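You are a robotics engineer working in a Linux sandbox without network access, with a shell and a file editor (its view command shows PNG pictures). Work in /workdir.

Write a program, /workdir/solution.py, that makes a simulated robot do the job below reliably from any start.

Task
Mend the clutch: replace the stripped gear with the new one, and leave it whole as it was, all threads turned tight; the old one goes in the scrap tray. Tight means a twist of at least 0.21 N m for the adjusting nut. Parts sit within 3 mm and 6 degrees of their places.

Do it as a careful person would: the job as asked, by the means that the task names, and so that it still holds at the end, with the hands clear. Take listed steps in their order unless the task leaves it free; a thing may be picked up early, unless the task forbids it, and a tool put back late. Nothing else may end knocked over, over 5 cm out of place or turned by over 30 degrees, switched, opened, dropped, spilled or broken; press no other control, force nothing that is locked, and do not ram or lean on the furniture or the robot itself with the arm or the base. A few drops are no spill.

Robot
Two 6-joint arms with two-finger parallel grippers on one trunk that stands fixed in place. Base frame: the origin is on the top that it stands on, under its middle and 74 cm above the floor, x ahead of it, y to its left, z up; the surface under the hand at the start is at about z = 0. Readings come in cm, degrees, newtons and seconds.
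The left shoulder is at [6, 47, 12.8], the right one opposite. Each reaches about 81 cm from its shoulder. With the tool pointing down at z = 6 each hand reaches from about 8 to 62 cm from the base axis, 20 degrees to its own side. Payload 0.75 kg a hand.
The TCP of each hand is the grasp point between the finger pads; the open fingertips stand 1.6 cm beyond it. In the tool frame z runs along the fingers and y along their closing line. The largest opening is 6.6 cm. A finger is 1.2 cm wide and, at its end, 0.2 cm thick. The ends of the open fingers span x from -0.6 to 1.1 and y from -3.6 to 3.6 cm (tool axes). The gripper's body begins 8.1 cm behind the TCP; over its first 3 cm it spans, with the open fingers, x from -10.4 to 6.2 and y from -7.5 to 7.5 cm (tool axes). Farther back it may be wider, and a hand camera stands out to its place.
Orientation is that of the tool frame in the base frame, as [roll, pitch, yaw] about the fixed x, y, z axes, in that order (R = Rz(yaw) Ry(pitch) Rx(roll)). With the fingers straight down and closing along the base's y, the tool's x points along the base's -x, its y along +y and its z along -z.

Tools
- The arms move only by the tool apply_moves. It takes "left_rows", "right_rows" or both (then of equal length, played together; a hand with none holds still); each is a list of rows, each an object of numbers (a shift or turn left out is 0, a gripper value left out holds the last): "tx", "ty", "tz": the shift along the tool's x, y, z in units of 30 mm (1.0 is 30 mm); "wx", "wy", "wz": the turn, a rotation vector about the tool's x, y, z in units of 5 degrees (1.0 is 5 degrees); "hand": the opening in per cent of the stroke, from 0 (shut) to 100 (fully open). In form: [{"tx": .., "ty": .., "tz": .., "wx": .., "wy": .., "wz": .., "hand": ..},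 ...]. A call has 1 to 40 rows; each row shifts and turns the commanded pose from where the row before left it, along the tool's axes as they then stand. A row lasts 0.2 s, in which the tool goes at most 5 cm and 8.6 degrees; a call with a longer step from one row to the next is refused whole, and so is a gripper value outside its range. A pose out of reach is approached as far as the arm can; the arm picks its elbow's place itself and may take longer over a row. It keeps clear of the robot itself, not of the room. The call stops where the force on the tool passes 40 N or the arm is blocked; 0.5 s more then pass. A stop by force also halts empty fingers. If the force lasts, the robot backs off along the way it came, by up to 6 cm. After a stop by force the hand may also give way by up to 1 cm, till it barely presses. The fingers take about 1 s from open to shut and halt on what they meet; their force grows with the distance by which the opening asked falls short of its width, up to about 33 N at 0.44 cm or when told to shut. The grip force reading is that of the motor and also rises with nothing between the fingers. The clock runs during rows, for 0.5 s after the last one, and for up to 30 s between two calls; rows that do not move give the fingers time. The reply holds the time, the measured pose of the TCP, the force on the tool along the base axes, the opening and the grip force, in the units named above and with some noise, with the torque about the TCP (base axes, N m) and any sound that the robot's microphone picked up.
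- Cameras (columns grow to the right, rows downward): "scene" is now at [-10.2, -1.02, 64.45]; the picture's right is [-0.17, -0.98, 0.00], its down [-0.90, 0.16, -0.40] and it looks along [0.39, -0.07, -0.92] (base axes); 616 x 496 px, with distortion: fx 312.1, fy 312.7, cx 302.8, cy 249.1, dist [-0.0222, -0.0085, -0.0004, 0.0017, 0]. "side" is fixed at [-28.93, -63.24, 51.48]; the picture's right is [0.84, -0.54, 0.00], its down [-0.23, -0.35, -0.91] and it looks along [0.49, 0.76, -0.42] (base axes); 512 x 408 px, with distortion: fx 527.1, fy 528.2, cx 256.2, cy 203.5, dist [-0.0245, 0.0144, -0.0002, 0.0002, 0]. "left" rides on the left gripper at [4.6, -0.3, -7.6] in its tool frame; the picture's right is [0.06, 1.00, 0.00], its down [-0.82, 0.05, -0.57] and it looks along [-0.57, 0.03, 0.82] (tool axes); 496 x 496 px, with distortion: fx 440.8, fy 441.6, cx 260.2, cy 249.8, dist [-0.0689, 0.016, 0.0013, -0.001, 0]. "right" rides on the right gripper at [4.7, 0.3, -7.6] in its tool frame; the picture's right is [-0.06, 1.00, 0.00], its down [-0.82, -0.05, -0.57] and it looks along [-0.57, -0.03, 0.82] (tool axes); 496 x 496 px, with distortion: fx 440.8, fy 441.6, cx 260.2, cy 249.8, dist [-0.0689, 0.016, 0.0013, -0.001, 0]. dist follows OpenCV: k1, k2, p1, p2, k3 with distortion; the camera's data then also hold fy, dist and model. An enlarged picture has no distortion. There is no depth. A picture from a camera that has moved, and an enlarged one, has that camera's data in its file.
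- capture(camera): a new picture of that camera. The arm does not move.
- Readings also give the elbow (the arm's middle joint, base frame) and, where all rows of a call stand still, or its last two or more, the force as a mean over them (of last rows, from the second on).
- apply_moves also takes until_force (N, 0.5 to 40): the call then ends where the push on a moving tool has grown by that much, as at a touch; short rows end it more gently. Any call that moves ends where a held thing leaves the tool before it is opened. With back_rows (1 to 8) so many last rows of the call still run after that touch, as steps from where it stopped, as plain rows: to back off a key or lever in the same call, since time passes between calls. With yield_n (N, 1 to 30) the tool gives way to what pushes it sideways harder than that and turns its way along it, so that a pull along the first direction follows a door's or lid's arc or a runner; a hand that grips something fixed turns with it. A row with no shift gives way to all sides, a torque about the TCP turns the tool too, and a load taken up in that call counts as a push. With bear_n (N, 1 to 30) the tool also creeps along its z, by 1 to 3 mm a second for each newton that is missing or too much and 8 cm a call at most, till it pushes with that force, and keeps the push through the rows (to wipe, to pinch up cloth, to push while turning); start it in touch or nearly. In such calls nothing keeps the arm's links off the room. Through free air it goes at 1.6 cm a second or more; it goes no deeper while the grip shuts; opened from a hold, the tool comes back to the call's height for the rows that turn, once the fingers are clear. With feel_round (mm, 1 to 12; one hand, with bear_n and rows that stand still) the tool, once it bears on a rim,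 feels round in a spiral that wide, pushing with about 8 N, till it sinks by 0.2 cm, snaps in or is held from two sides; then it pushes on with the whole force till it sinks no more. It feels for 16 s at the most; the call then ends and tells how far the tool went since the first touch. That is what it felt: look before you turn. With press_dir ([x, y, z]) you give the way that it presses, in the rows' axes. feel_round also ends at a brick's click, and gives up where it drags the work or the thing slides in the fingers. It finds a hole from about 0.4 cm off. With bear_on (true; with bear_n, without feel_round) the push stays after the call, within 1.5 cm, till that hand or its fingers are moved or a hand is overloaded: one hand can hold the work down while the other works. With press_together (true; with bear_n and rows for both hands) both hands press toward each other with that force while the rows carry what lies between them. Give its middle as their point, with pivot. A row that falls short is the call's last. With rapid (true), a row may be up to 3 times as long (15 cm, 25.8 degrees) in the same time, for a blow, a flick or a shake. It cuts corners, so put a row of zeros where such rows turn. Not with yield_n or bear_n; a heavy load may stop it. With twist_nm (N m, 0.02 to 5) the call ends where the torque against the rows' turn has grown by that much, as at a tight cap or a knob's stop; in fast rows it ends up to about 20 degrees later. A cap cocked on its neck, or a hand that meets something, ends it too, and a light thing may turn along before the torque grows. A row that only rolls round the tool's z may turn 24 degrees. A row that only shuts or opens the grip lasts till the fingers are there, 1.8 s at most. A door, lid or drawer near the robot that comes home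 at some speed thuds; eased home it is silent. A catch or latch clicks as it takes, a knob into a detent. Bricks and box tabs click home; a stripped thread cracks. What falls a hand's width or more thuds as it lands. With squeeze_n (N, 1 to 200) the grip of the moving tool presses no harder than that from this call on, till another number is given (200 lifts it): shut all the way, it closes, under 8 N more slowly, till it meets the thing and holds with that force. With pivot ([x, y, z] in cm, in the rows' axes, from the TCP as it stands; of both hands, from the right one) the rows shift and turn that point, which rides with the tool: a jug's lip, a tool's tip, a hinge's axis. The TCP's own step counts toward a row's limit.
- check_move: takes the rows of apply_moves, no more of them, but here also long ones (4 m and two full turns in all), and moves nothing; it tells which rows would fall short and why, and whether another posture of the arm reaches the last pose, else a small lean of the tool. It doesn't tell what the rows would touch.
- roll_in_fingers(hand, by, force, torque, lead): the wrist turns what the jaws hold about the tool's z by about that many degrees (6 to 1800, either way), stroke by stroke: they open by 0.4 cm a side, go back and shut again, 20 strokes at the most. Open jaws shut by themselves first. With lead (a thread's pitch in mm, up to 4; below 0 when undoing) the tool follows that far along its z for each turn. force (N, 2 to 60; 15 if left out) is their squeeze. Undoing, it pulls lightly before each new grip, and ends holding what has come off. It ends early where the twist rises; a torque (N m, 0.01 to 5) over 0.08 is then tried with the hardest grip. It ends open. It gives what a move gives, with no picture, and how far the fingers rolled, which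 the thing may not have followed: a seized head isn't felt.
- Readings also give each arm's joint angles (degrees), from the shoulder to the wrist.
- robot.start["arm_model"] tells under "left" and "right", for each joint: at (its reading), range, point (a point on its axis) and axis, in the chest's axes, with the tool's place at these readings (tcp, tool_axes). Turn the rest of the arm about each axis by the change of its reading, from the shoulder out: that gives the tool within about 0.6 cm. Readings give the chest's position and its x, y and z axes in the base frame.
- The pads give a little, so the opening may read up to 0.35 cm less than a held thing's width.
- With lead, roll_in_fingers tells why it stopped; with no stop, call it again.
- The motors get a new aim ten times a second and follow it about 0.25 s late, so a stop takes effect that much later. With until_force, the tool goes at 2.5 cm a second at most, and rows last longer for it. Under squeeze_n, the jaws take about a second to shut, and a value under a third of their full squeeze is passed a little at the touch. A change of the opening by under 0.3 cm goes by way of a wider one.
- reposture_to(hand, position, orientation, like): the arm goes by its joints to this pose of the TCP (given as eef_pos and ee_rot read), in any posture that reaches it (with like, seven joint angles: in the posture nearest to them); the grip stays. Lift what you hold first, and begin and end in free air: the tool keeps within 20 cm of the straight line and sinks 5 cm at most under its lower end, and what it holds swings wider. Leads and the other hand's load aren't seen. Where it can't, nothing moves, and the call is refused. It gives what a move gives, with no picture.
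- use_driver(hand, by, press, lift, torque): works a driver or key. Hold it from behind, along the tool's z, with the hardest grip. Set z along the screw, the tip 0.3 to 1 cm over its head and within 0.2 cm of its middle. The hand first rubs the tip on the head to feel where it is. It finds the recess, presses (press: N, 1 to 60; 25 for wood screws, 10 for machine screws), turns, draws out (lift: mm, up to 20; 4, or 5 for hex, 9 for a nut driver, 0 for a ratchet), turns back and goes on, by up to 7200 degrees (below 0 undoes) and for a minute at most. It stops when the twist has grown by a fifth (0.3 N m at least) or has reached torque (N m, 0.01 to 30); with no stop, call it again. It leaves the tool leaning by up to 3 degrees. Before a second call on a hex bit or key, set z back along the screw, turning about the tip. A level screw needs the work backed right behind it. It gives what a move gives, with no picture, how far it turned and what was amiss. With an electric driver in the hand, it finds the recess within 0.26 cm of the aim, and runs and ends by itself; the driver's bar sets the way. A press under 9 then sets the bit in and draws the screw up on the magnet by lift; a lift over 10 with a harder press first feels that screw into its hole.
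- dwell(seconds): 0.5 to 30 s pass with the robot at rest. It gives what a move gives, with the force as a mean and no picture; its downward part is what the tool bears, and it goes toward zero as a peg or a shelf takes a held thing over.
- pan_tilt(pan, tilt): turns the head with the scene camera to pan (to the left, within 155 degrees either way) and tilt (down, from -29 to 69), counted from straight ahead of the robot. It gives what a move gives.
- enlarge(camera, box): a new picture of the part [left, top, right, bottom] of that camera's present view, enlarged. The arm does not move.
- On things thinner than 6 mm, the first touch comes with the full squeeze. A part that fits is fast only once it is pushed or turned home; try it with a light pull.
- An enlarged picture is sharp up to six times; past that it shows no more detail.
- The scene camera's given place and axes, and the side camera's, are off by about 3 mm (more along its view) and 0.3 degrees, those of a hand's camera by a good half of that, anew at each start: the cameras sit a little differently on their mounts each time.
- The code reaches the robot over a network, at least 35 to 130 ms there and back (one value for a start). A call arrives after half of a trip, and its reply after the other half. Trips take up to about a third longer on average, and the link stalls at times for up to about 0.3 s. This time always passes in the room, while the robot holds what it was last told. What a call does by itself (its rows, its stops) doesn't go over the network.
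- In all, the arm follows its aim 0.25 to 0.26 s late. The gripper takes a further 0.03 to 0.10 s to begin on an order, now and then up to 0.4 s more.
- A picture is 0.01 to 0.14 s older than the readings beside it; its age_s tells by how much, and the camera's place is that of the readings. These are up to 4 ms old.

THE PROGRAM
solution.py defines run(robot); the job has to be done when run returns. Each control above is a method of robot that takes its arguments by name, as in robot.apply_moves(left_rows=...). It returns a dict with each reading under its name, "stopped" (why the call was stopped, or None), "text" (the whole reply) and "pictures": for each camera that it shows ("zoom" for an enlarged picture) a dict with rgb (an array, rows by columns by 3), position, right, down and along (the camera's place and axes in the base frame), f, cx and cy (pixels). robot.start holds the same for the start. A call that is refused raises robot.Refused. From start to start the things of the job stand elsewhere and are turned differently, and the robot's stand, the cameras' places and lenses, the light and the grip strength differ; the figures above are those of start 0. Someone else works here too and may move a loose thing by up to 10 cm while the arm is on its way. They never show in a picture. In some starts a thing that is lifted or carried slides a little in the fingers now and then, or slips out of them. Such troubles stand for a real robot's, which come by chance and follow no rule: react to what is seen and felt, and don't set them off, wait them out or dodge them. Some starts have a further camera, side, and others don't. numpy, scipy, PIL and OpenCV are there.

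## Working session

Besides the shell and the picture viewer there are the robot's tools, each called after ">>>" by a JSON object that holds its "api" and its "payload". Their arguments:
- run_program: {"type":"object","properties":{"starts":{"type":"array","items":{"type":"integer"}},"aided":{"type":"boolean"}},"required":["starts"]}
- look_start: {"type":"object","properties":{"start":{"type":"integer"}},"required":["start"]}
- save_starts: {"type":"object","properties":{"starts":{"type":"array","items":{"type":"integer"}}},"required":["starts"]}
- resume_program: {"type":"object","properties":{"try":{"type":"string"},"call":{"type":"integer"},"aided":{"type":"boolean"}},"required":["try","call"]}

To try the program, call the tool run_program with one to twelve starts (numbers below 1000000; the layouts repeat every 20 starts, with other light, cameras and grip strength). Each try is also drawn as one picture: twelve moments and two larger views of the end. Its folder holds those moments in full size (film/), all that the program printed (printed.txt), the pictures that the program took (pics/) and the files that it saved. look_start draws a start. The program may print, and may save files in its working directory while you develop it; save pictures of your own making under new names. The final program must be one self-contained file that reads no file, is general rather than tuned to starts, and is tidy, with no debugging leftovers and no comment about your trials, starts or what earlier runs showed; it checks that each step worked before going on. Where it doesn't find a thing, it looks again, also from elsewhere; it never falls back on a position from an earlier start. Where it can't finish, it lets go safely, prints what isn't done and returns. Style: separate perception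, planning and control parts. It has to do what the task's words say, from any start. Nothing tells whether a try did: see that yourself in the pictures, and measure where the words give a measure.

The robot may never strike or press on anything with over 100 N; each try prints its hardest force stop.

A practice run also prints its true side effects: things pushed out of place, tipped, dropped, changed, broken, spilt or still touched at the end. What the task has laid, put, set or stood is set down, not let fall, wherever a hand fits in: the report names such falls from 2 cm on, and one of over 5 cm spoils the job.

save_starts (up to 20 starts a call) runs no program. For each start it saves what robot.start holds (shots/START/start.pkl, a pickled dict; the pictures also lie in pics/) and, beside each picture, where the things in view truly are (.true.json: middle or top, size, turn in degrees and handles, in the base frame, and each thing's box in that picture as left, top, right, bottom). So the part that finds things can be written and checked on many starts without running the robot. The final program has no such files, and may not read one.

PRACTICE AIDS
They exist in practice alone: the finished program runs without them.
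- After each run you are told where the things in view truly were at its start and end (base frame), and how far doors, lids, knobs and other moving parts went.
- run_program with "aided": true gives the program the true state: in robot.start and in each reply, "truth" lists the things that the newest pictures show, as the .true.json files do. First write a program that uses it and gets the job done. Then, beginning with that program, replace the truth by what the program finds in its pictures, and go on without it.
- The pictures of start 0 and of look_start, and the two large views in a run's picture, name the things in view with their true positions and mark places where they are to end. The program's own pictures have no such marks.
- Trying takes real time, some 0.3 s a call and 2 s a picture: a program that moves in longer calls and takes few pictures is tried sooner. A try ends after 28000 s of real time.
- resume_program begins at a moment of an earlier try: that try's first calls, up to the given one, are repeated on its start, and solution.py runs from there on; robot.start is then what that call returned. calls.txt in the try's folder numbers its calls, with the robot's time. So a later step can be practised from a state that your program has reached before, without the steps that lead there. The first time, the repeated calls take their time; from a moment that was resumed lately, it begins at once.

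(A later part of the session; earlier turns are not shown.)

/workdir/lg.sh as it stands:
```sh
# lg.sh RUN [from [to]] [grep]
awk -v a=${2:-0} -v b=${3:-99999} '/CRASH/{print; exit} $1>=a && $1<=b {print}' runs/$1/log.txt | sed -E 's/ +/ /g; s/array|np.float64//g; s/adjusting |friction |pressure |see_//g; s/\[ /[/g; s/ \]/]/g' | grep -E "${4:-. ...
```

>>> {"api": "run_program", "payload": {"starts": [100,101,102,103,104,105,106,107,108,109,110,111]}}

```text
start 100: the program ran to its end; ended at 1045 s after 590 calls; force stops 0; side effects: none; picture: runs/034_start100/film.png
truly, at the start (base frame, cm): new gear middle [23.1, 5.1, 0.7], turned -68.0 degrees; friction disc middle [14.5, 7.0, 7.6], turned -90.0 degrees; pressure plate middle [14.5, 7.0, 8.5], turned -90.0 degrees; clutch spring middle [14.5, 7.0, 10.1], turned -90.0 degrees; adjusting nut middle [14.5, 7.0, 11.8], turned -90.0 degrees; stripped gear middle [14.5, 7.0, 6.7], turned -90.0 degrees; scrap tray top [18.7, -18.3, 0.4], turned -112.0 degrees; clutch leaflet middle [40.0, 8.9, 13.3], turned -89.0 degrees; gearbox stand middle [14.5, 7.0, 6.1], turned -90.0 degrees; scrap tray middle [18.7, -18.3, 1.4], turned -112.0 degrees; peg board middle [18.8, 29.9, 1.1], turned -93.0 degrees
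truly, at the end (base frame, cm): new gear middle [14.5, 7.0, 6.7], turned -68.0 degrees; friction disc middle [14.5, 6.9, 7.6], turned -92.0 degrees; pressure plate middle [14.5, 6.9, 8.5], turned -88.0 degrees; clutch spring middle [14.5, 7.0, 10.1], turned -91.0 degrees; adjusting nut middle [14.5, 7.0, 11.8], turned 106.0 degrees; stripped gear middle [18.7, -17.9, 1.1], turned -90.0 degrees; scrap tray top [18.7, -18.3, 0.4], turned -112.0 degrees; peg board middle [18.8, 29.9, 1.1], turned -93.0 degrees; scrap tray middle [18.7, -18.3, 1.4], turned -112.0 degrees; clutch leaflet middle [40.0, 8.9, 13.3], turned -89.0 degrees
The clutch is mended, its nut is tight and the stripped gear is in the tray.

start 101: the program ran to its end; ended at 1451 s after 1434 calls; force stops 0; side effects: none; picture: runs/034_start101/film.png
truly, at the start (base frame, cm): new gear middle [24.0, 22.2, 2.4], turned -90.0 degrees; friction disc middle [19.5, -3.0, 7.6], turned -90.0 degrees; pressure plate middle [19.5, -3.0, 8.5], turned -90.0 degrees; clutch spring middle [19.5, -3.0, 10.1], turned -90.0 degrees; adjusting nut middle [19.5, -3.0, 11.8], turned -90.0 degrees; stripped gear middle [19.5, -3.0, 6.7], turned -90.0 degrees; scrap tray top [15.7, -25.7, 0.4], turned -71.0 degrees; clutch leaflet middle [47.3, -4.4, 13.3], turned -90.0 degrees; peg board middle [19.5, 18.0, 1.1], turned -90.0 degrees; gearbox stand middle [19.5, -3.0, 6.1], turned -90.0 degrees; scrap tray middle [15.7, -25.7, 1.4], turned -71.0 degrees
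truly, at the end (base frame, cm): new gear middle [19.6, -2.8, 6.7], turned -91.0 degrees; friction disc middle [19.7, -2.7, 7.7], turned -88.0 degrees; pressure plate middle [19.6, -2.8, 8.5], turned -88.0 degrees; clutch spring middle [19.7, -2.7, 10.1], turned -88.0 degrees; adjusting nut middle [28.0, -0.4, 0.7], turned -166.0 degrees; stripped gear middle [15.3, -25.7, 1.1], turned -89.0 degrees; scrap tray top [15.7, -25.7, 0.4], turned -71.0 degrees; scrap tray middle [15.7, -25.7, 1.4], turned -71.0 degrees; peg board middle [19.5, 18.0, 1.1], turned -90.0 degrees
adjusting nut: it needs a better grip
adjusting nut: it needs a better grip
adjusting nut: it needs a better grip
adjusting nut: it needs a better grip
adjusting nut: it needs a better grip
adjusting nut: it needs a better grip
adjusting nut: it needs a better grip
adjusting nut: it needs a better grip
adjusting nut: it needs a better grip
adjusting nut: it needs a better grip
adjusting nut: it needs a better grip
adjusting nut: it needs a better grip
Stopped: too many setbacks with the adjusting nut. Not done: fit and tighten the adjusting nut, check on the stripped gear.

start 102: the program ran to its end; ended at 1099 s after 598 calls; force stops 0; side effects: none; picture: runs/034_start102/film.png
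truly, at the start (base frame, cm): new gear middle [18.4, 13.0, 2.1], turned -120.0 degrees; friction disc middle [14.5, 7.0, 7.6], turned -90.0 degrees; pressure plate middle [14.5, 7.0, 8.5], turned -90.0 degrees; clutch spring middle [14.5, 7.0, 10.1], turned -90.0 degrees; adjusting nut middle [14.5, 7.0, 11.8], turned -90.0 degrees; stripped gear middle [14.5, 7.0, 6.7], turned -90.0 degrees; scrap tray top [14.1, -14.8, 0.4], turned -120.0 degrees; clutch leaflet middle [39.4, -1.3, 13.3], turned -86.0 degrees; gearbox stand middle [14.5, 7.0, 6.1], turned -90.0 degrees; scrap tray middle [14.1, -14.8, 1.4], turned -120.0 degrees; peg board middle [14.9, 29.9, 1.1], turned -87.0 degrees
truly, at the end (base frame, cm): new gear middle [14.5, 7.0, 6.7], turned -135.0 degrees; friction disc middle [14.5, 7.0, 7.6], turned -89.0 degrees; pressure plate middle [14.5, 7.0, 8.5], turned -84.0 degrees; clutch spring middle [14.4, 7.1, 10.1], turned -90.0 degrees; adjusting nut middle [14.5, 7.0, 11.8], turned 148.0 degrees; stripped gear middle [13.6, -14.5, 1.1], turned -90.0 degrees; scrap tray top [14.1, -14.8, 0.4], turned -120.0 degrees; peg board middle [14.9, 29.9, 1.1], turned -87.0 degrees; scrap tray middle [14.1, -14.8, 1.4], turned -120.0 degrees
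The clutch is mended, its nut is tight and the stripped gear is in the tray.

start 103: the program ran to its end; ended at 1123 s after 618 calls; force stops 0; side effects: none; picture: runs/034_start103/film.png
truly, at the start (base frame, cm): new gear middle [19.0, 22.2, 2.4], turned -90.0 degrees; friction disc middle [14.5, -3.0, 7.6], turned -90.0 degrees; pressure plate middle [14.5, -3.0, 8.5], turned -90.0 degrees; clutch spring middle [14.5, -3.0, 10.1], turned -90.0 degrees; adjusting nut middle [14.5, -3.0, 11.8], turned -90.0 degrees; stripped gear middle [14.5, -3.0, 6.7], turned -90.0 degrees; scrap tray top [12.8, -26.8, 0.4], turned -94.0 degrees; clutch leaflet middle [40.5, 4.8, 13.3], turned -88.0 degrees; gearbox stand middle [14.5, -3.0, 6.1], turned -90.0 degrees; scrap tray middle [12.8, -26.8, 1.4], turned -94.0 degrees; peg board middle [14.5, 18.0, 1.1], turned -90.0 degrees
truly, at the end (base frame, cm): new gear middle [14.6, -2.9, 6.7], turned -90.0 degrees; friction disc middle [14.6, -2.9, 7.6], turned -89.0 degrees; pressure plate middle [14.6, -2.9, 8.5], turned -74.0 degrees; clutch spring middle [14.5, -2.8, 10.1], turned -90.0 degrees; adjusting nut middle [14.6, -2.9, 11.8], turned 161.0 degrees; stripped gear middle [12.1, -26.3, 1.1], turned -90.0 degrees; scrap tray top [12.8, -26.8, 0.4], turned -94.0 degrees; scrap tray middle [12.8, -26.8, 1.4], turned -94.0 degrees; peg board middle [14.5, 18.0, 1.1], turned -90.0 degrees; clutch leaflet middle [40.5, 4.8, 13.3], turned -88.0 degrees
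The clutch is mended, its nut is tight and the stripped gear is in the tray.

start 104: the program ran to its end; ended at 1122 s after 649 calls; force stops 0; side effects: none; picture: runs/034_start104/film.png
truly, at the start (base frame, cm): new gear middle [24.0, 27.2, 2.4], turned -90.0 degrees; friction disc middle [19.5, 2.0, 7.6], turned -90.0 degrees; pressure plate middle [19.5, 2.0, 8.5], turned -90.0 degrees; clutch spring middle [19.5, 2.0, 10.1], turned -90.0 degrees; adjusting nut middle [19.5, 2.0, 11.8], turned -90.0 degrees; stripped gear middle [19.5, 2.0, 6.7], turned -90.0 degrees; scrap tray top [18.2, -22.3, 0.4], turned -105.0 degrees; clutch leaflet middle [44.4, 4.5, 13.3], turned -82.0 degrees; gearbox stand middle [19.5, 2.0, 6.1], turned -90.0 degrees; scrap tray middle [18.2, -22.3, 1.4], turned -105.0 degrees; peg board middle [19.5, 23.0, 1.1], turned -90.0 degrees
truly, at the end (base frame, cm): new gear middle [19.5, 2.1, 6.7], turned -90.0 degrees; friction disc middle [19.5, 2.1, 7.6], turned -91.0 degrees; pressure plate middle [19.5, 2.1, 8.5], turned -91.0 degrees; clutch spring middle [19.4, 2.2, 10.1], turned -91.0 degrees; adjusting nut middle [19.5, 2.2, 11.8], turned 146.0 degrees; stripped gear middle [18.4, -21.9, 1.1], turned -90.0 degrees; scrap tray top [18.2, -22.3, 0.4], turned -105.0 degrees; peg board middle [19.5, 22.9, 1.1], turned -90.0 degrees; scrap tray middle [18.2, -22.3, 1.4], turned -105.0 degrees; clutch leaflet middle [44.4, 4.5, 13.3], turned -82.0 degrees
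The clutch is mended, its nut is tight and the stripped gear is in the tray.

start 105: the program ran to its end; ended at 1050 s after 580 calls; force stops 0; side effects: none; picture: runs/034_start105/film.png
truly, at the start (base frame, cm): new gear middle [24.0, 27.2, 2.4], turned -90.0 degrees; friction disc middle [19.5, 2.0, 7.6], turned -90.0 degrees; pressure plate middle [19.5, 2.0, 8.5], turned -90.0 degrees; clutch spring middle [19.5, 2.0, 10.1], turned -90.0 degrees; adjusting nut middle [19.5, 2.0, 11.8], turned -90.0 degrees; stripped gear middle [19.5, 2.0, 6.7], turned -90.0 degrees; scrap tray top [15.5, -23.3, 0.4], turned -74.0 degrees; clutch leaflet middle [44.7, 3.0, 13.3], turned -88.0 degrees; peg board middle [19.5, 23.0, 1.1], turned -90.0 degrees; gearbox stand middle [19.5, 2.0, 6.1], turned -90.0 degrees; scrap tray middle [15.5, -23.3, 1.4], turned -74.0 degrees
truly, at the end (base frame, cm): new gear middle [19.5, 2.0, 6.7], turned -91.0 degrees; friction disc middle [19.6, 2.0, 7.6], turned -90.0 degrees; pressure plate middle [19.5, 2.0, 8.5], turned -90.0 degrees; clutch spring middle [19.6, 2.0, 10.1], turned -90.0 degrees; adjusting nut middle [19.5, 2.0, 11.8], turned 1.0 degrees; stripped gear middle [15.2, -23.4, 1.1], turned -90.0 degrees; scrap tray top [15.5, -23.3, 0.4], turned -74.0 degrees; peg board middle [19.5, 23.0, 1.1], turned -90.0 degrees; scrap tray middle [15.5, -23.3, 1.4], turned -74.0 degrees
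The clutch is mended, its nut is tight and the stripped gear is in the tray.

start 106: the program ran to its end; ended at 1122 s after 637 calls; force stops 0; side effects: none; picture: runs/034_start106/film.png
truly, at the start (base frame, cm): new gear middle [21.7, 9.9, 1.2], turned 121.0 degrees; friction disc middle [14.5, 7.0, 7.6], turned -90.0 degrees; pressure plate middle [14.5, 7.0, 8.5], turned -90.0 degrees; clutch spring middle [14.5, 7.0, 10.1], turned -90.0 degrees; adjusting nut middle [14.5, 7.0, 11.8], turned -90.0 degrees; stripped gear middle [14.5, 7.0, 6.7], turned -90.0 degrees; scrap tray top [12.0, -12.9, 0.4], turned -66.0 degrees; clutch leaflet middle [41.8, 4.0, 13.3], turned -89.0 degrees; gearbox stand middle [14.5, 7.0, 6.1], turned -90.0 degrees; peg board middle [15.3, 29.4, 1.1], turned -75.0 degrees; scrap tray middle [12.0, -12.9, 1.4], turned -66.0 degrees
truly, at the end (base frame, cm): new gear middle [14.5, 6.9, 6.7], turned 150.0 degrees; friction disc middle [14.5, 6.9, 7.6], turned -91.0 degrees; pressure plate middle [14.5, 6.9, 8.5], turned -91.0 degrees; clutch spring middle [14.5, 7.1, 10.1], turned -91.0 degrees; adjusting nut middle [14.5, 7.0, 11.8], turned -35.0 degrees; stripped gear middle [11.8, -12.6, 1.1], turned -90.0 degrees; scrap tray top [12.0, -12.9, 0.4], turned -66.0 degrees; peg board middle [15.3, 29.4, 1.1], turned -75.0 degrees; scrap tray middle [12.0, -12.9, 1.4], turned -66.0 degrees
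The clutch is mended, its nut is tight and the stripped gear is in the tray.

start 107: the program ran to its end; ended at 1099 s after 629 calls; force stops 0; side effects: none; picture: runs/034_start107/film.png
truly, at the start (base frame, cm): new gear middle [24.0, 27.2, 2.4], turned -90.0 degrees; friction disc middle [19.5, 2.0, 7.6], turned -90.0 degrees; pressure plate middle [19.5, 2.0, 8.5], turned -90.0 degrees; clutch spring middle [19.5, 2.0, 10.1], turned -90.0 degrees; adjusting nut middle [19.5, 2.0, 11.8], turned -90.0 degrees; stripped gear middle [19.5, 2.0, 6.7], turned -90.0 degrees; scrap tray top [22.7, -23.0, 0.4], turned -86.0 degrees; clutch leaflet middle [45.6, -1.9, 13.3], turned -90.0 degrees; peg board middle [19.5, 23.0, 1.1], turned -90.0 degrees; gearbox stand middle [19.5, 2.0, 6.1], turned -90.0 degrees; scrap tray middle [22.7, -23.0, 1.4], turned -86.0 degrees
truly, at the end (base frame, cm): new gear middle [19.5, 2.0, 6.7], turned -90.0 degrees; friction disc middle [19.5, 2.0, 7.6], turned -90.0 degrees; pressure plate middle [19.5, 2.0, 8.5], turned -87.0 degrees; clutch spring middle [19.5, 1.9, 10.1], turned -89.0 degrees; adjusting nut middle [19.5, 2.0, 11.8], turned 61.0 degrees; stripped gear middle [22.2, -22.8, 1.1], turned -90.0 degrees; scrap tray top [22.7, -23.0, 0.4], turned -86.0 degrees; scrap tray middle [22.7, -23.0, 1.4], turned -86.0 degrees; peg board middle [19.5, 23.0, 1.1], turned -90.0 degrees
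The clutch is mended, its nut is tight and the stripped gear is in the tray.

start 108: the program ran to its end; ended at 1120 s after 617 calls; force stops 0; side effects: none; picture: runs/034_start108/film.png
truly, at the start (base frame, cm): new gear middle [24.0, 27.2, 2.4], turned -90.0 degrees; friction disc middle [19.5, 2.0, 7.6], turned -90.0 degrees; pressure plate middle [19.5, 2.0, 8.5], turned -90.0 degrees; clutch spring middle [19.5, 2.0, 10.1], turned -90.0 degrees; adjusting nut middle [19.5, 2.0, 11.8], turned -90.0 degrees; stripped gear middle [19.5, 2.0, 6.7], turned -90.0 degrees; scrap tray top [22.7, -21.5, 0.4], turned -65.0 degrees; clutch leaflet middle [45.1, -1.9, 13.3], turned -86.0 degrees; peg board middle [19.5, 23.0, 1.1], turned -90.0 degrees; gearbox stand middle [19.5, 2.0, 6.1], turned -90.0 degrees; scrap tray middle [22.7, -21.5, 1.4], turned -65.0 degrees
truly, at the end (base frame, cm): new gear middle [20.2, 2.7, 6.7], turned -88.0 degrees; friction disc middle [20.2, 2.7, 7.6], turned -82.0 degrees; pressure plate middle [20.2, 2.7, 8.5], turned -83.0 degrees; clutch spring middle [20.2, 2.7, 10.1], turned 34.0 degrees; adjusting nut middle [20.2, 2.7, 11.8], turned 150.0 degrees; stripped gear middle [22.8, -21.3, 1.1], turned -85.0 degrees; scrap tray top [22.7, -21.5, 0.4], turned -65.0 degrees; peg board middle [19.5, 23.0, 1.1], turned -90.0 degrees; scrap tray middle [22.7, -21.5, 1.4], turned -65.0 degrees
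The clutch is mended, its nut is tight and the stripped gear is in the tray.

start 109: the program ran to its end; ended at 1202 s after 632 calls; force stops 0; side effects: none; picture: runs/034_start109/film.png
truly, at the start (base frame, cm): new gear middle [17.9, 13.9, 2.1], turned -64.0 degrees; friction disc middle [14.5, 7.0, 7.6], turned -90.0 degrees; pressure plate middle [14.5, 7.0, 8.5], turned -90.0 degrees; clutch spring middle [14.5, 7.0, 10.1], turned -90.0 degrees; adjusting nut middle [14.5, 7.0, 11.8], turned -90.0 degrees; stripped gear middle [14.5, 7.0, 6.7], turned -90.0 degrees; scrap tray top [13.1, -11.2, 0.4], turned -101.0 degrees; clutch leaflet middle [39.9, 6.0, 13.3], turned -88.0 degrees; gearbox stand middle [14.5, 7.0, 6.1], turned -90.0 degrees; scrap tray middle [13.1, -11.2, 1.4], turned -101.0 degrees; peg board middle [18.0, 28.8, 1.1], turned -87.0 degrees
truly, at the end (base frame, cm): new gear middle [14.2, 7.3, 6.7], turned -82.0 degrees; friction disc middle [14.2, 7.3, 7.6], turned -99.0 degrees; pressure plate middle [14.2, 7.3, 8.5], turned -123.0 degrees; clutch spring middle [14.2, 7.3, 10.1], turned -150.0 degrees; adjusting nut middle [14.2, 7.3, 11.8], turned -92.0 degrees; stripped gear middle [13.4, -11.0, 1.1], turned -90.0 degrees; scrap tray top [13.1, -11.2, 0.4], turned -101.0 degrees; peg board middle [18.0, 28.8, 1.1], turned -87.0 degrees; clutch leaflet middle [39.9, 6.0, 13.3], turned -88.0 degrees
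The clutch is mended, its nut is tight and the stripped gear is in the tray.

start 110: the program ran to its end; ended at 1079 s after 609 calls; force stops 0; side effects: none; picture: runs/034_start110/film.png
truly, at the start (base frame, cm): new gear middle [19.0, 22.2, 2.4], turned -90.0 degrees; friction disc middle [14.5, -3.0, 7.6], turned -90.0 degrees; pressure plate middle [14.5, -3.0, 8.5], turned -90.0 degrees; clutch spring middle [14.5, -3.0, 10.1], turned -90.0 degrees; adjusting nut middle [14.5, -3.0, 11.8], turned -90.0 degrees; stripped gear middle [14.5, -3.0, 6.7], turned -90.0 degrees; scrap tray top [13.1, -24.9, 0.4], turned -70.0 degrees; clutch leaflet middle [40.8, -1.4, 13.3], turned -87.0 degrees; gearbox stand middle [14.5, -3.0, 6.1], turned -90.0 degrees; peg board middle [14.5, 18.0, 1.1], turned -90.0 degrees; scrap tray middle [13.1, -24.9, 1.4], turned -70.0 degrees
truly, at the end (base frame, cm): new gear middle [14.6, -3.0, 6.7], turned -89.0 degrees; friction disc middle [14.6, -3.0, 7.6], turned -90.0 degrees; pressure plate middle [14.6, -3.0, 8.5], turned -90.0 degrees; clutch spring middle [14.6, -3.0, 10.1], turned -90.0 degrees; adjusting nut middle [14.6, -2.9, 11.8], turned -34.0 degrees; stripped gear middle [12.6, -24.2, 1.1], turned -90.0 degrees; scrap tray top [13.1, -24.9, 0.4], turned -70.0 degrees; scrap tray middle [13.1, -24.9, 1.4], turned -70.0 degrees; peg board middle [14.5, 18.0, 1.1], turned -90.0 degrees
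The clutch is mended, its nut is tight and the stripped gear is in the tray.

start 111: the program ran to its end; ended at 1103 s after 604 calls; force stops 0; side effects: none; picture: runs/034_start111/film.png
truly, at the start (base frame, cm): new gear middle [19.0, 27.2, 2.4], turned -90.0 degrees; friction disc middle [14.5, 2.0, 7.6], turned -90.0 degrees; pressure plate middle [14.5, 2.0, 8.5], turned -90.0 degrees; clutch spring middle [14.5, 2.0, 10.1], turned -90.0 degrees; adjusting nut middle [14.5, 2.0, 11.8], turned -90.0 degrees; stripped gear middle [14.5, 2.0, 6.7], turned -90.0 degrees; scrap tray top [10.6, -21.7, 0.4], turned -69.0 degrees; clutch leaflet middle [39.6, -5.9, 13.3], turned -94.0 degrees; peg board middle [14.5, 23.0, 1.1], turned -90.0 degrees; gearbox stand middle [14.5, 2.0, 6.1], turned -90.0 degrees; scrap tray middle [10.6, -21.7, 1.4], turned -69.0 degrees
truly, at the end (base frame, cm): new gear middle [14.5, 2.0, 6.7], turned -91.0 degrees; friction disc middle [14.5, 1.9, 7.6], turned -91.0 degrees; pressure plate middle [14.5, 1.9, 8.5], turned -91.0 degrees; clutch spring middle [14.5, 2.0, 10.1], turned -90.0 degrees; adjusting nut middle [14.5, 2.0, 11.8], turned 163.0 degrees; stripped gear middle [11.2, -21.4, 1.1], turned -90.0 degrees; scrap tray top [10.6, -21.6, 0.4], turned -69.0 degrees; peg board middle [14.5, 23.0, 1.1], turned -90.0 degrees; scrap tray middle [10.6, -21.6, 1.4], turned -69.0 degrees; clutch leaflet middle [39.6, -5.9, 13.3], turned -94.0 degrees
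The clutch is mended, its nut is tight and the stripped gear is in the tray.
```

```bash
cd /workdir; grep -n "MOUNT" runs/034_start101/log.txt | head -8; sh lg.sh 034_start101 380 520 | head -120
```

```text
156: 304   580 MOUNT new gear
172: 337   640 MOUNT friction disc
188: 369   700 MOUNT pressure plate
205: 403   760 MOUNT spring
219: 435   828 MOUNT adjusting nut
293: 522   884 MOUNT adjusting nut
367: 610   940 MOUNT adjusting nut
442: 699   983 MOUNT adjusting nut
 380 719 settle 5 [0. -0.06 -0.15]
 381 721 nudge [19.76 -2.65 13.4] lean [0.21 0.69] q6 75 F [-2.3 5.1 -3.1] Tz 0.02 w 2.7 [-0. -0. -1.25]
 382 723 touch [19.72 -2.69 12.31] lean [0.22 0.79] q6 75 F [0. -1.3 2.] Tz 0.02 w 2.7 miss [-0.04 -0.04 0.14]
 383 725 touch [19.7 -2.68 10.89] lean [0.13 1.21] q6 75 F [-0.8 4.8 -1.9] Tz -0.04 w 2.7 miss [-0.05 -0.03 -0.06]
 384 727 touch [19.73 -2.67 9.93] lean [0.14 0.8] q6 75 F [0.8 0.2 2.7] Tz 0.06 w 2.7 miss [-0.02 -0.02 0.21]
 389 736 stand (([19.63, -2.49, 0.]), (2.4)) None
 389 736 see on_shaft plate [19.64 -2.59 7.9] lean [0.02 0.03] moved [0.02 -0.1 0.] None
 389 736 TAKE spring
 392 742 spot spring 2.00 [28.03 0.06 0.] None
 392 742 loose spring [28.03 0.06 0.] axis [0. 0. 1.] None
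 395 747 see approach spring [28. 0.03 0.] lean [0. -0.] moved [-0.04 -0.03 0.] None
 402 758 shut [28.29 -0.15 2.24] lean [-0.75 0.22] q6 35 F [-1.7 4.8 -0.3] Tz 0.02 w 1.37 32.9
 403 760 touch [28.28 -0.21 3.9] lean [-0.83 0.12] q6 35 F [-1.2 1.6 -0.5] Tz -0.04 w 1.37 miss [-0.01 -0.05 0.16]
 403 760 MOUNT spring
 405 765 stand (([19.64, -2.55, 0.]), (2.5)) None
 406 765 see held spring [16.86 -2.39 14.7] lean [-1.05 -0.03] moved [0.08 0.06 -0.] None
 409 769 see held spring [19.52 -2.55 13.51] lean [-0.21 -0.05] moved [0.01 0. -0.01] None
 413 777 nudge [19.95 -2.52 13.52] lean [-0.9 1.27] q6 75 F [2.5 -7.9 2.] Tz 0.0 w 1.37 [-0. -0. -1.08]
 414 778 touch [19.89 -2.54 12.24] lean [-0.8 1.17] q6 75 F [0.7 -5.6 0.6] Tz 0.0 w 1.37 miss [-0.07 -0.02 -0.09]
 415 780 touch [19.98 -2.59 11.29] lean [-0.89 0.96] q6 74 F [2.1 -8.1 5.9] Tz 0.0 w 1.37 miss [0.02 -0.06 0.15]
 420 789 see on_shaft spring [19.75 -2.45 9.1] lean [0. 0.01] moved [0.11 0.09 0.] None
 420 789 TAKE nut
 424 806 spot nut 1.85 [31.45 -8.71 0.] None
 424 806 loose nut [31.45 -8.71 0.] axis [0. 0. 1.] None
 427 815 see approach nut [31.37 -8.69 0.01] lean [0. 0.01] moved [-0.08 0.02 0.] None
 434 826 shut [31.5 -8.79 1.92] lean [0.3 -0.88] q6 101 F [1. 0.9 -0.2] Tz -0.05 w 2.62 33.0
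 435 828 touch [31.51 -8.68 3.13] lean [0.13 -1.15] q6 101 F [2.6 3.8 -0.6] Tz -0.06 w 2.62 miss [0.01 0.12 -0.3]
 435 828 MOUNT nut
 435 828 PARK nut
 436 828 see held nut [31.33 -8.55 1.22] lean [0.26 0.39] moved [0.01 -0.02 0.01] None
 439 836 see held nut [28.07 0.03 1.36] lean [-0. 0.3] moved [0.01 -0. 0.] None
 442 840 touch [28.03 0.14 1.96] lean [0.74 0.6] q6 5 F [-1.2 -2.8 1.8] Tz 0.03 w 2.62 miss [-0.03 -0.02 0.2]
 445 845 PRINT nut: it needs a better grip
 446 846 wait 0.01 6.61
 449 851 TAKE nut
 450 851 check cm and 4.0 degrees; no clear posture reaches the last pose from here; it does with the to
 451 851 check t: row 4, 5, 6, 7, 8, 9 (row 4: the arm would meet the other arm; short by 12.9 cm and 12.
 452 851 check rt: row 4, 5, 6, 7, 8, 9 (row 4: the arm would meet the other arm; short by 12.0 cm and 0.
 453 851 check cm and 8.0 degrees; no clear posture reaches the last pose from here; it does with the to
 454 851 check cm and 4.0 degrees; no clear posture reaches the last pose from here; it does with the to
 455 851 check rt: row 4, 5, 6, 7, 8, 9 (row 4: the arm would meet the other arm; short by 13.1 cm and 4.
 456 851 check cm and 13.0 degrees; no clear posture reaches the last pose from here; it does with the t
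 457 851 check 0 cm and 7.0 degrees; no clear posture reaches the last pose from here; it does with the t
 458 851 check rt: row 4, 5, 6, 7, 8, 9 (row 4: the arm would meet the other arm; short by 13.9 cm and 9.
 459 851 check rt: row 4, 5, 6, 7, 8, 9 (row 4: the arm would meet the other arm; short by 12.0 cm and 0.
 460 851 check ow 5, 6, 7, 8, 9, 10, 11 (row 5: the arm would meet the other arm; short by 6.3 cm and 19.
 461 851 check cm and 6.0 degrees; no clear posture reaches the last pose from here; it does with the to
 462 851 check t: row 4, 5, 6, 7, 8, 9 (row 4: the arm would meet the other arm; short by 14.5 cm and 14.
 463 851 check cm and 8.0 degrees; no clear posture reaches the last pose from here; it does with the to
 464 851 check cm and 23.0 degrees; no clear posture reaches the last pose from here; it does with the to
 465 851 check rt: row 4, 5, 6, 7, 8, 9 (row 4: the arm would meet the other arm; short by 7.5 cm and 10.
 466 851 check t: row 4, 5, 6, 7, 8, 9 (row 4: the arm would meet the other arm; short by 14.0 cm and 17.
 467 851 check 4 cm and 2.0 degrees; no clear posture reaches the last pose from here; it does with the t
 468 851 check cm and 28.0 degrees; no clear posture reaches the last pose from here; it does with the t
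 469 851 check w 6, 7, 8, 9, 10, 11, 12 (row 6: the arm would meet the other arm; short by 6.1 cm and 26.
 470 851 check rt: row 4, 5, 6, 7, 8, 9 (row 4: the arm would meet the other arm; short by 8.6 cm and 15.
 471 851 check : row 3, 4, 5, 6, 7, 8, 9 (row 3: the arm would meet the other arm; short by 0.4 cm and 1.
 472 851 check w 6, 7, 8, 9, 10, 11, 12 (row 6: the arm would meet the other arm; short by 4.5 cm and 18.
 473 851 check row 4, 5, 6, 7, 8, 9, 10 (row 4: the arm would meet the other arm; short by 0.4 cm and 1.
 474 851 check row 4, 5, 6, 7, 8, 9, 10 (row 4: the arm would meet the other arm; short by 2.6 cm and 5.
 475 851 check row 4, 5, 6, 7, 8, 9, 10 (row 4: the arm would meet the other arm; short by 2.3 cm and 5.
 476 851 check row 4, 5, 6, 7, 8, 9, 10 (row 4: the arm would meet the other arm; short by 3.1 cm and 6.
 477 851 check rt: row 4, 5, 6, 7, 8, 9 (row 4: the arm would meet the other arm; short by 11.7 cm and 0.
 478 851 check row 4, 5, 6, 7, 8, 9, 10 (row 4: the arm would meet the other arm; short by 3.7 cm and 10.
 479 851 check ort: row 4, 5, 6, 7, 8, 9 (row 4: the arm would meet the other arm; short by 5.5 cm and 1.
 480 851 check rt: row 4, 5, 6, 7, 8, 9 (row 4: the arm would meet the other arm; short by 12.8 cm and 4.
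 481 851 check ow 5, 6, 7, 8, 9, 10, 11 (row 5: the arm would meet the other arm; short by 4.8 cm and 15.
 482 851 check 8, 9, 10, 11, 12, 13, 14 (row 7: the arm would meet the other arm; short by 2.1 cm and 10.
 483 851 check ort: row 4, 5, 6, 7, 8, 9 (row 4: the arm would meet the other arm; short by 5.1 cm and 4.
 484 851 check rt: row 4, 5, 6, 7, 8, 9 (row 4: the arm would meet the other arm; short by 14.6 cm and 9.
 485 851 check ow 5, 6, 7, 8, 9, 10, 11 (row 5: the arm would meet the other arm; short by 5.7 cm and 19.
 486 851 check 7, 8, 9, 10, 11, 12, 13 (row 7: the arm would meet the other arm; short by 7.4 cm and 33.
 487 851 check ort: row 4, 5, 6, 7, 8, 9 (row 4: the arm would meet the other arm; short by 5.8 cm and 6.
 488 851 check t: row 4, 5, 6, 7, 8, 9 (row 4: the arm would meet the other arm; short by 15.5 cm and 15.
 489 851 check w 6, 7, 8, 9, 10, 11, 12 (row 6: the arm would meet the other arm; short by 7.1 cm and 26.
 490 851 check w 6, 7, 8, 9, 10, 11, 12 (row 6: the arm would meet the other arm; short by 5.5 cm and 23.
 491 851 check ort: row 4, 5, 6, 7, 8, 9 (row 4: the arm would meet the other arm; short by 6.3 cm and 9.
 492 851 check rt: row 4, 5, 6, 7, 8, 9 (row 4: the arm would meet the other arm; short by 12.3 cm and 4.
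 493 851 check w 6, 7, 8, 9, 10, 11, 12 (row 6: the arm would meet the other arm; short by 7.6 cm and 30.
 494 851 check rt: row 4, 5, 6, 7, 8, 9 (row 4: the arm would meet the other arm; short by 12.8 cm and 8.
 495 851 check rt: row 4, 5, 6, 7, 8, 9 (row 4: the arm would meet the other arm; short by 6.7 cm and 12.
 496 851 check rt: row 4, 5, 6, 7, 8, 9 (row 4: the arm would meet the other arm; short by 7.4 cm and 16.
 497 851 check t: row 5, 6, 7, 8, 9, 10 (row 5: the arm would meet the other arm; short by 7.9 cm and 21.
 498 851 check t: row 5, 6, 7, 8, 9, 10 (row 5: the arm would meet the other arm; short by 8.7 cm and 25.
 499 851 check row 5, 6, 7, 8, 9, 10, 11 (row 5: the arm would meet the other arm; short by 0.9 cm and 3.
 500 851 check row 5, 6, 7, 8, 9, 10, 11 (row 5: the arm would meet the other arm; short by 2.2 cm and 8.
 501 851 check ow 5, 6, 7, 8, 9, 10, 11 (row 5: the arm would meet the other arm; short by 4.0 cm and 15.
 502 851 check w 6, 7, 8, 9, 10, 11, 12 (row 6: the arm would meet the other arm; short by 5.7 cm and 22.
 503 851 check row 4, 5, 6, 7, 8, 9, 10 (row 4: the arm would meet the other arm; short by 1.5 cm and 3.
 504 851 check t: row 4, 5, 6, 7, 8, 9 (row 4: the arm would meet the other arm; short by 12.0 cm and 15.
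 505 851 check cm and 16.0 degrees; no clear posture reaches the last pose from here; it does with the t
 506 851 check 1 cm and 5.0 degrees; no clear posture reaches the last pose from here; it does with the t
 507 851 check 3 cm and 7.0 degrees; no clear posture reaches the last pose from here; it does with the t
 508 851 check cm and 11.0 degrees; no clear posture reaches the last pose from here; it does with the to
 509 851 check cm and 3.0 degrees; no clear posture reaches the last pose from here; it does with the to
 510 851 check cm and 11.0 degrees; no clear posture reaches the last pose from here; it does with the t
 513 865 spot nut 1.86 [28.02 -0.12 0.] None
 513 865 loose nut [28.02 -0.12 0.] axis [0. -0. 1.] None
 516 874 see approach nut [28.09 -0.07 0.01] lean [0. -0.] moved [0.06 0.05 0.] None
```

View /workdir/runs/034_start101/film.png

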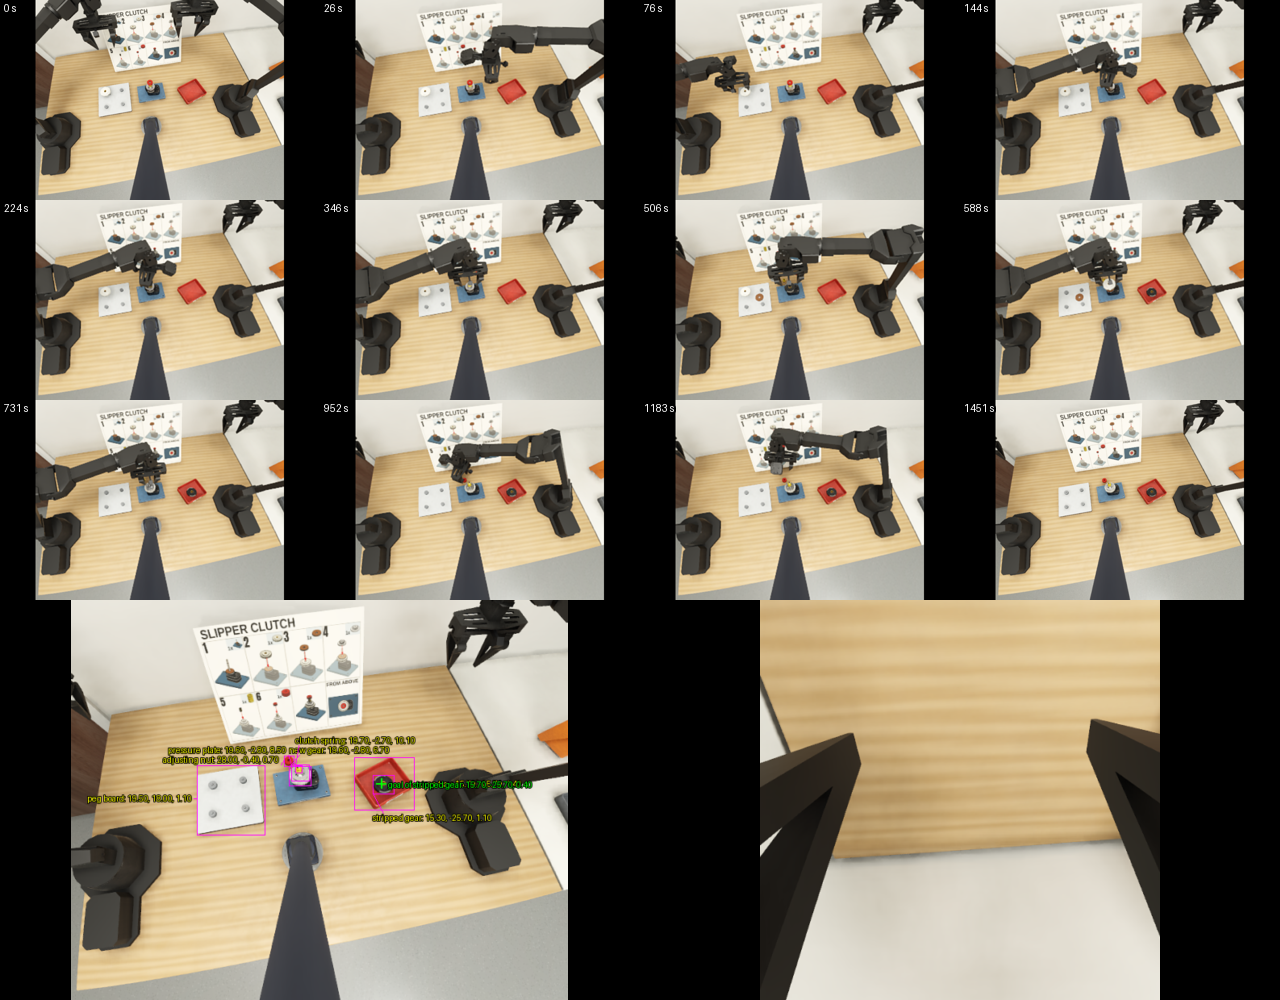

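```bash
cd /workdir; sh lg.sh 034_start101 0 425 'PARK|TAKE|loose|check|PRINT|cal '; sed -n 418,428p runs/034_start101/calls.txt | cut -c1-200; cat dev/fake.py
```

```text
 8 20 cal 5 True [-0.12 0.02 -0.16 2.23 -1.38 0.45 -0.11 -0.04 -0.08 0.08 -0.14 0.]
 10 26 cal 4 True [-0.1 -0.28 0.41 2.17 -1.75 0.53 -0.06 0.06 -0.02 0.08 -0.14 0.]
 12 31 cal 5 True [0.01 -0.34 0.41 2.15 -1.7 0.66 0.02 0.09 -0.06 0.08 -0.14 0.]
 15 46 cal 5 True [-1.25 -0.14 0.38 2.31 1.83 -0.13 0.24 0.35 0.07 -0.11 0.14 0.26]
 17 52 cal 4 True [-1.11 -0.44 0.7 2.53 1.77 0.02 0.43 0.27 -0.05 -0.11 0.14 0.26]
 19 57 cal 5 True [-1.12 -0.65 0.8 2.46 1.85 0.06 0.44 0.19 -0.14 -0.11 0.14 0.26]
 30 76 loose new gear [23.72 22.48 1.7] axis [0. 0. 1.] None
 30 76 TAKE nut
 163 300 PARK nut
 177 329 loose nut [31.3 -7.21 1.4] axis [-0.3 -0.95 0.] None
 180 340 loose nut [31.49 -8.92 0.] axis [0. 0. 1.] None
 180 340 TAKE spring
 193 367 PARK spring
 206 387 loose spring [28.04 0.06 0.] axis [0. -0. 1.] None
 206 387 TAKE plate
 220 416 PARK plate
 233 439 loose plate [31.04 6.05 -0.] axis [0. 0. 1.] None
 233 439 TAKE disc
 247 468 PARK disc
 260 488 loose disc [19.51 15.3 0.8] axis [-0. 0. 1.] None
 260 488 TAKE stripped gear
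 290 550 loose stripped gear [15.51 -25.45 0.4] axis [-0. -0. 1.] None
 292 557 TAKE new gear
 295 565 loose new gear [23.73 22.47 1.7] axis [-0. -0. 1.] None
 324 617 TAKE disc
 327 625 loose disc [19.52 15.27 0.8] axis [-0. -0. 1.] None
 353 670 TAKE plate
 356 676 loose plate [31.04 6.06 0.] axis [-0. -0. 1.] None
 389 736 TAKE spring
 392 742 loose spring [28.03 0.06 0.] axis [0. 0. 1.] None
 420 789 TAKE nut
 424 806 loose nut [31.45 -8.71 0.] axis [0. 0. 1.] None
418 785.2 s apply_moves
419 789.0 s apply_moves
420 789.1 s capture
421 790.7 s check_move
422 798.3 s apply_moves
423 806.2 s apply_moves
424 806.2 s capture
425 808.5 s check_move
426 814.8 s apply_moves
427 814.8 s capture
428 816.4 s apply_moves
exec(open('dev/ld.py').read())
class Fake:
    def __init__(s,n): s.start=pickle.load(open(f'shots/{n}/start.pkl','rb'))
    def check_move(s,**k): return dict(text='')
def layout(n):
    T={}
    for f in glob.glob(f'shots/{n}/pics/*.true.json'):
        J=json.load(open(f))
        for t in J if isinstance(J,list) else J['things']:
            if 'centre' in t: T[t['name']]=t
    P=lambda k,o=90:upright(np.array(T[k]['centre'])*[1,1,0],T[k]['yaw']+o) if k in T else upright([18,-20,0])
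    site=Site(upright(P('adjusting nut').p),P('scrap tray'),P('peg board'),P('clutch leaflet')@upright([-6.6,0,0]))
    site.record(NEW_GEAR,upright(np.array(T['new gear']['centre'])-.7*UP)); r=Fake(n)
    return site,Arm(r,'left'),Arm(r,'right')
```

```bash
cd /workdir && for d in runs/034_*; do echo $d $(grep -E "WRING|PRINT" $d/log.txt | head -3 | cut -c11-60); done; cat dev/ed.py; awk 'length>100{print FILENAME": "FNR": "length}' src/*.py; python3 -m pyflakes --version; python3 -m pylint --version
```

```text
runs/034_start100 WRING 0.3138899467640241 0.04454807336655789 PRINT The clutch is mended, its nut is tight and
runs/034_start101 PRINT adjusting nut: it needs a better grip PRINT adjusting nut: it needs a better grip PRINT adjusting nut: it needs a better grip
runs/034_start102 WRING 0.3267839521089486 0.04293908892151197 PRINT The clutch is mended, its nut is tight and
runs/034_start103 WRING 0.3242922670155004 0.04495831490087651 PRINT The clutch is mended, its nut is tight and
runs/034_start104 WRING 0.31064531425318076 0.036765215339084334 PRINT The clutch is mended, its nut is tight and
runs/034_start105 WRING 0.30236293771635026 0.04114469678693874 PRINT The clutch is mended, its nut is tight and
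runs/034_start106 WRING 0.2971022926025864 0.05 PRINT The clutch is mended, its nut is tight and
runs/034_start107 WRING 0.2670656888650417 0.046966328119510244 PRINT The clutch is mended, its nut is tight and
runs/034_start108 WRING 0.31103130425838454 0.040219125666780445 PRINT The clutch is mended, its nut is tight and
runs/034_start109 WRING 0.30810902052102107 0.04170873254858515 PRINT The clutch is mended, its nut is tight and
runs/034_start110 WRING 0.3127699382945335 0.046691186298023525 PRINT The clutch is mended, its nut is tight and
runs/034_start111 WRING 0.33224808324116817 0.05 PRINT The clutch is mended, its nut is tight and
def sub(f,*pairs):
    f='/workdir/'+f; s=open(f).read()
    for a,b in zip(pairs[::2],pairs[1::2]):
        assert a in s,(f,a); s=s.replace(a,b)
    open(f,'w').write(s)
def cut(f,a,b,new):
    f='/workdir/'+f; s=open(f).read(); i=s.index(a); j=s.index(b,i+1) if b else len(s)
    open(f,'w').write(s[:i]+new+s[j:])
src/21_scene.py: 56: 101
src/24_parts.py: 234: 104
src/30_calib.py: 20: 101
src/32_arm.py: 135: 106
src/32_arm.py: 138: 102
src/34_plan.py: 81: 104
src/34_plan.py: 87: 103
src/34_plan.py: 113: 105
src/34_plan.py: 138: 104
src/34_plan.py: 172: 107
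src/34_plan.py: 188: 101
src/36_job.py: 93: 102
src/36_job.py: 137: 106
src/36_job.py: 150: 104
src/36_job.py: 278: 102
python3.13: No module named pyflakes
python3.13: No module named pylint
```

```bash
cd /workdir && sh lg.sh 034_start107 540 700 | tail -75 | cut -c1-120
```

```text
 540 964 roll 180 [19.2 1.71 13.16] lean [0.93 -0.39] q6 -40 F [0.6 -4.4 1.6] Tz 0.03 w 2.66
 541 965 wait 0.04 2.66
 542 966 wait 0.07 2.66
 544 970 roll -179 [19.2 1.79 13.16] lean [0.95 -0.23] q6 138 F [-0.4 3.8 -2.3] Tz 0.0 w 4.14
 545 970 see nut nut [19.17 1.8 11.26] lean [-0. -0.01] moved [0.04 0.1 0.] None
 548 974 shut [19.22 1.68 13.26] lean [0.38 -0.15] q6 140 F [0.6 -3.6 0.] Tz -0.03 w 2.66 33.2
 549 976 nudge [19.22 1.68 13.26] lean [0.38 -0.15] q6 140 F [0.4 -0.3 0.] Tz 0.04 w 2.66 [-0. -0. -0.15]
 550 980 roll 180 [19.22 1.72 13.19] lean [0.36 -0.13] q6 -39 F [-0.3 2.2 -0.5] Tz 0.02 w 2.66
 551 982 wait 0.1 2.66
 552 983 wait 0.02 2.66
 554 986 roll -178 [19.17 1.72 13.22] lean [0.26 -0.] q6 139 F [-0.4 0.2 -0.6] Tz 0.02 w 4.14
 555 986 see nut nut [19.18 1.82 11.2] lean [0. -0.01] moved [0.05 0.12 0.] None
 560 994 shut [19.24 1.77 13.27] lean [0.34 -0.03] q6 140 F [0.2 0. -0.1] Tz 0.01 w 2.66 33.0
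 561 995 nudge [19.24 1.77 13.26] lean [0.34 -0.03] q6 140 F [1.6 -4.4 3.2] Tz -0.02 w 2.66 [-0. -0. -0.15]
 562 1000 roll 180 [19.19 1.69 13.21] lean [0.46 -0.17] q6 -39 F [0.7 -3.1 0.1] Tz 0.03 w 2.66
 563 1001 wait 0.06 2.66
 564 1002 wait 0.05 2.66
 566 1006 roll -179 [19.17 1.81 13.25] lean [0.36 0.16] q6 138 F [-0.3 0.1 -0.1] Tz -0.03 w 4.17
 567 1006 see nut nut [19.19 1.82 11.14] lean [-0. -0.] moved [0.04 0.11 0.] None
 571 1012 shut [19.18 1.68 13.13] lean [0.45 -0.31] q6 139 F [0.7 0.1 0.1] Tz 0.01 w 2.69 33.0
 572 1013 nudge [19.18 1.68 13.13] lean [0.45 -0.31] q6 139 F [0.1 -1.1 0.2] Tz 0.01 w 2.69 [-0. -0. -0.15]
 573 1016 # apply_moves stopped in row 6 (left hand): the torque grew by the amount asked; the commanded pose is now the
 573 1016 roll 180 [19.15 1.71 13.12] lean [0.39 -0.24] q6 96 F [1.4 -1.2 0.9] Tz -0.14 w 2.69
 574 1016 roll 3 [19.15 1.72 13.12] lean [0.38 -0.18] q6 95 F [-0.3 -0.5 -1.4] Tz 0.18 w 2.69
 575 1018 wait 0.12 2.69
 576 1019 wait 0.12 2.69
 577 1020 roll 3 [19.15 1.72 13.12] lean [0.41 -0.16] q6 92 F [1. -1.3 0.] Tz 0.23 w 2.69
 578 1021 wait 0.12 2.69
 579 1023 wait 0.12 2.69
 580 1023 roll 3 [19.14 1.72 13.12] lean [0.44 -0.15] q6 90 F [-2.6 4.2 0.3] Tz 0.3 w 2.69
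 581 1025 wait 0.18 2.69
 582 1026 wait 0.1 2.69
 583 1027 roll 3 [19.15 1.72 13.12] lean [0.48 -0.13] q6 87 F [-1. 0.3 2.5] Tz 0.3 w 2.69
 584 1028 wait 0.19 2.69
 585 1030 wait 0.16 2.69
 586 1030 roll 3 [19.14 1.73 13.12] lean [0.53 -0.11] q6 84 F [-0.2 2.4 -0.5] Tz 0.35 w 2.69
 587 1032 wait 0.19 2.69
 588 1033 wait 0.14 2.69
 589 1034 roll 3 [19.15 1.73 13.12] lean [0.39 -0.14] q6 81 F [-1.2 4.4 0.1] Tz 0.33 w 2.69
 590 1035 wait 0.18 2.69
 591 1037 wait 0.17 2.69
 592 1038 roll 3 [19.18 1.71 13.12] lean [0.34 -0.12] q6 78 F [-1.9 2.9 0.1] Tz 0.4 w 2.69
 593 1039 wait 0.23 2.69
 594 1040 wait 0.18 2.69
 595 1041 roll 3 [19.18 1.71 13.11] lean [0.41 -0.11] q6 75 F [0.7 -3.1 4.6] Tz 0.34 w 2.69
 596 1042 wait 0.2 2.69
 597 1044 wait 0.19 2.69
 598 1045 roll 3 [19.2 1.71 13.12] lean [0.49 -0.1] q6 71 F [-0.5 1.5 0.] Tz 0.28 w 2.69
 599 1046 wait 0.19 2.66
 600 1047 wait 0.19 2.66
 601 1048 roll 3 [19.2 1.71 13.11] lean [0.47 -0.08] q6 68 F [1. -3.4 3.5] Tz 0.24 w 2.66
 602 1050 wait 0.17 2.66
 603 1051 wait 0.15 2.66
 604 1052 roll 3 [19.18 1.72 13.11] lean [0.46 -0.06] q6 65 F [-1.6 3.4 -1.1] Tz 0.1 w 2.63
 605 1053 wait 0.11 2.63
 606 1055 wait 0.08 2.63
 607 1056 roll 3 [19.15 1.73 13.11] lean [0.33 -0.11] q6 62 F [-1.1 1.8 0.] Tz 0.21 w 2.6
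 608 1057 wait 0.13 2.6
 609 1058 wait 0.11 2.6
 610 1059 roll 3 [19.15 1.73 13.1] lean [0.29 -0.15] q6 60 F [-0.7 3.5 -0.1] Tz 0.33 w 2.6
 611 1060 wait 0.2 2.6
 612 1062 wait 0.2 2.6
 613 1063 roll 3 [19.16 1.73 13.1] lean [0.37 -0.12] q6 57 F [-1.1 3. 0.] Tz 0.38 w 2.6
 614 1064 wait 0.32 2.6
 615 1065 wait 0.23 2.6
 616 1066 roll 3 [19.16 1.73 13.11] lean [0.35 -0.17] q6 54 F [-1. 3.7 1.] Tz 0.45 w 2.6
 617 1068 wait 0.28 2.6
 618 1069 wait 0.22 2.6
 618 1069 WRING 0.2670656888650417 0.046966328119510244
 623 1076 stand (([19.23, 1.74, 0.]), (0.9)) None
 623 1076 see on_shaft nut [19.26 1.74 11.1] lean [-0.01 0.] moved [0.02 0.01 -0.] None
 627 1091 spot stripped gear 1.87 [22.56 -23.19 0.4] None
 627 1091 loose stripped gear [22.55 -23.19 0.4] axis [-0. 0. 1.] None
 629 1098 PRINT The clutch is mended, its nut is tight and the stripped gear is in the tray.
 629 1098 END
```

```bash
cd /workdir && sh lg.sh 034_start106 560 700 'roll|wait|WRING|shut' | tail -45 | sed -E 's/\[[^]]*\]//g' | cut -c1-70 | tr '\n' ';'
```

```text
 583 1039 wait 0.15 2.62; 584 1040 wait 0.12 2.62; 585 1041 roll 3  lean  q6 104 F  Tz 0.25 w 2.62; 586 1042 wait 0.15 2.62; 587 1044 wait 0.11 2.62; 588 1045 roll 3  lean  q6 101 F  Tz 0.29 w 2.62; 589 1046 wait 0.15 2.62; 590 1047 wait 0.12 2.62; 591 1048 roll 3  lean  q6 98 F  Tz 0.32 w 2.62; 592 1050 wait 0.2 2.62; 593 1051 wait 0.13 2.62; 594 1052 roll 3  lean  q6 96 F  Tz 0.4 w 2.62; 595 1053 wait 0.23 2.62; 596 1054 wait 0.21 2.62; 597 1055 roll 3  lean  q6 93 F  Tz 0.43 w 2.62; 598 1057 wait 0.27 2.62; 599 1058 wait 0.22 2.62; 600 1059 roll 3  lean  q6 90 F  Tz 0.46 w 2.62; 601 1060 wait 0.22 2.62; 602 1062 wait 0.19 2.62; 603 1062 roll 3  lean  q6 87 F  Tz 0.49 w 2.62; 604 1064 wait 0.3 2.62; 605 1065 wait 0.22 2.62; 606 1066 roll 3  lean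  q6 84 F  Tz 0.49 w 2.62; 607 1067 wait 0.32 2.62; 608 1068 wait 0.26 2.62; 609 1069 roll 3  lean  q6 81 F  Tz 0.41 w 2.66; 610 1071 wait 0.3 2.62; 611 1072 wait 0.22 2.66; 612 1073 roll 3  lean  q6 78 F  Tz 0.39 w 2.66; 613 1074 wait 0.29 2.66; 614 1076 wait 0.21 2.66; 615 1076 roll 3  lean  q6 74 F  Tz 0.19 w 2.62; 616 1078 wait 0.2 2.62; 617 1079 wait 0.17 2.62; 618 1080 roll 3  lean  q6 72 F  Tz 0.45 w 2.62; 619 1081 wait 0.31 2.62; 620 1082 wait 0.22 2.62; 621 1083 roll 3  lean  q6 68 F  Tz 0.29 w 2.59; 622 1085 wait 0.2 2.59; 623 1086 wait 0.18 2.59; 624 1087 roll 3  lean  q6 65 F  Tz 0.28 w 2.55; 625 1088 wait 0.23 2.55; 626 1090 wait 0.19 2.55; 626 1090 WRING 0.2971022926025864 0.05;
```

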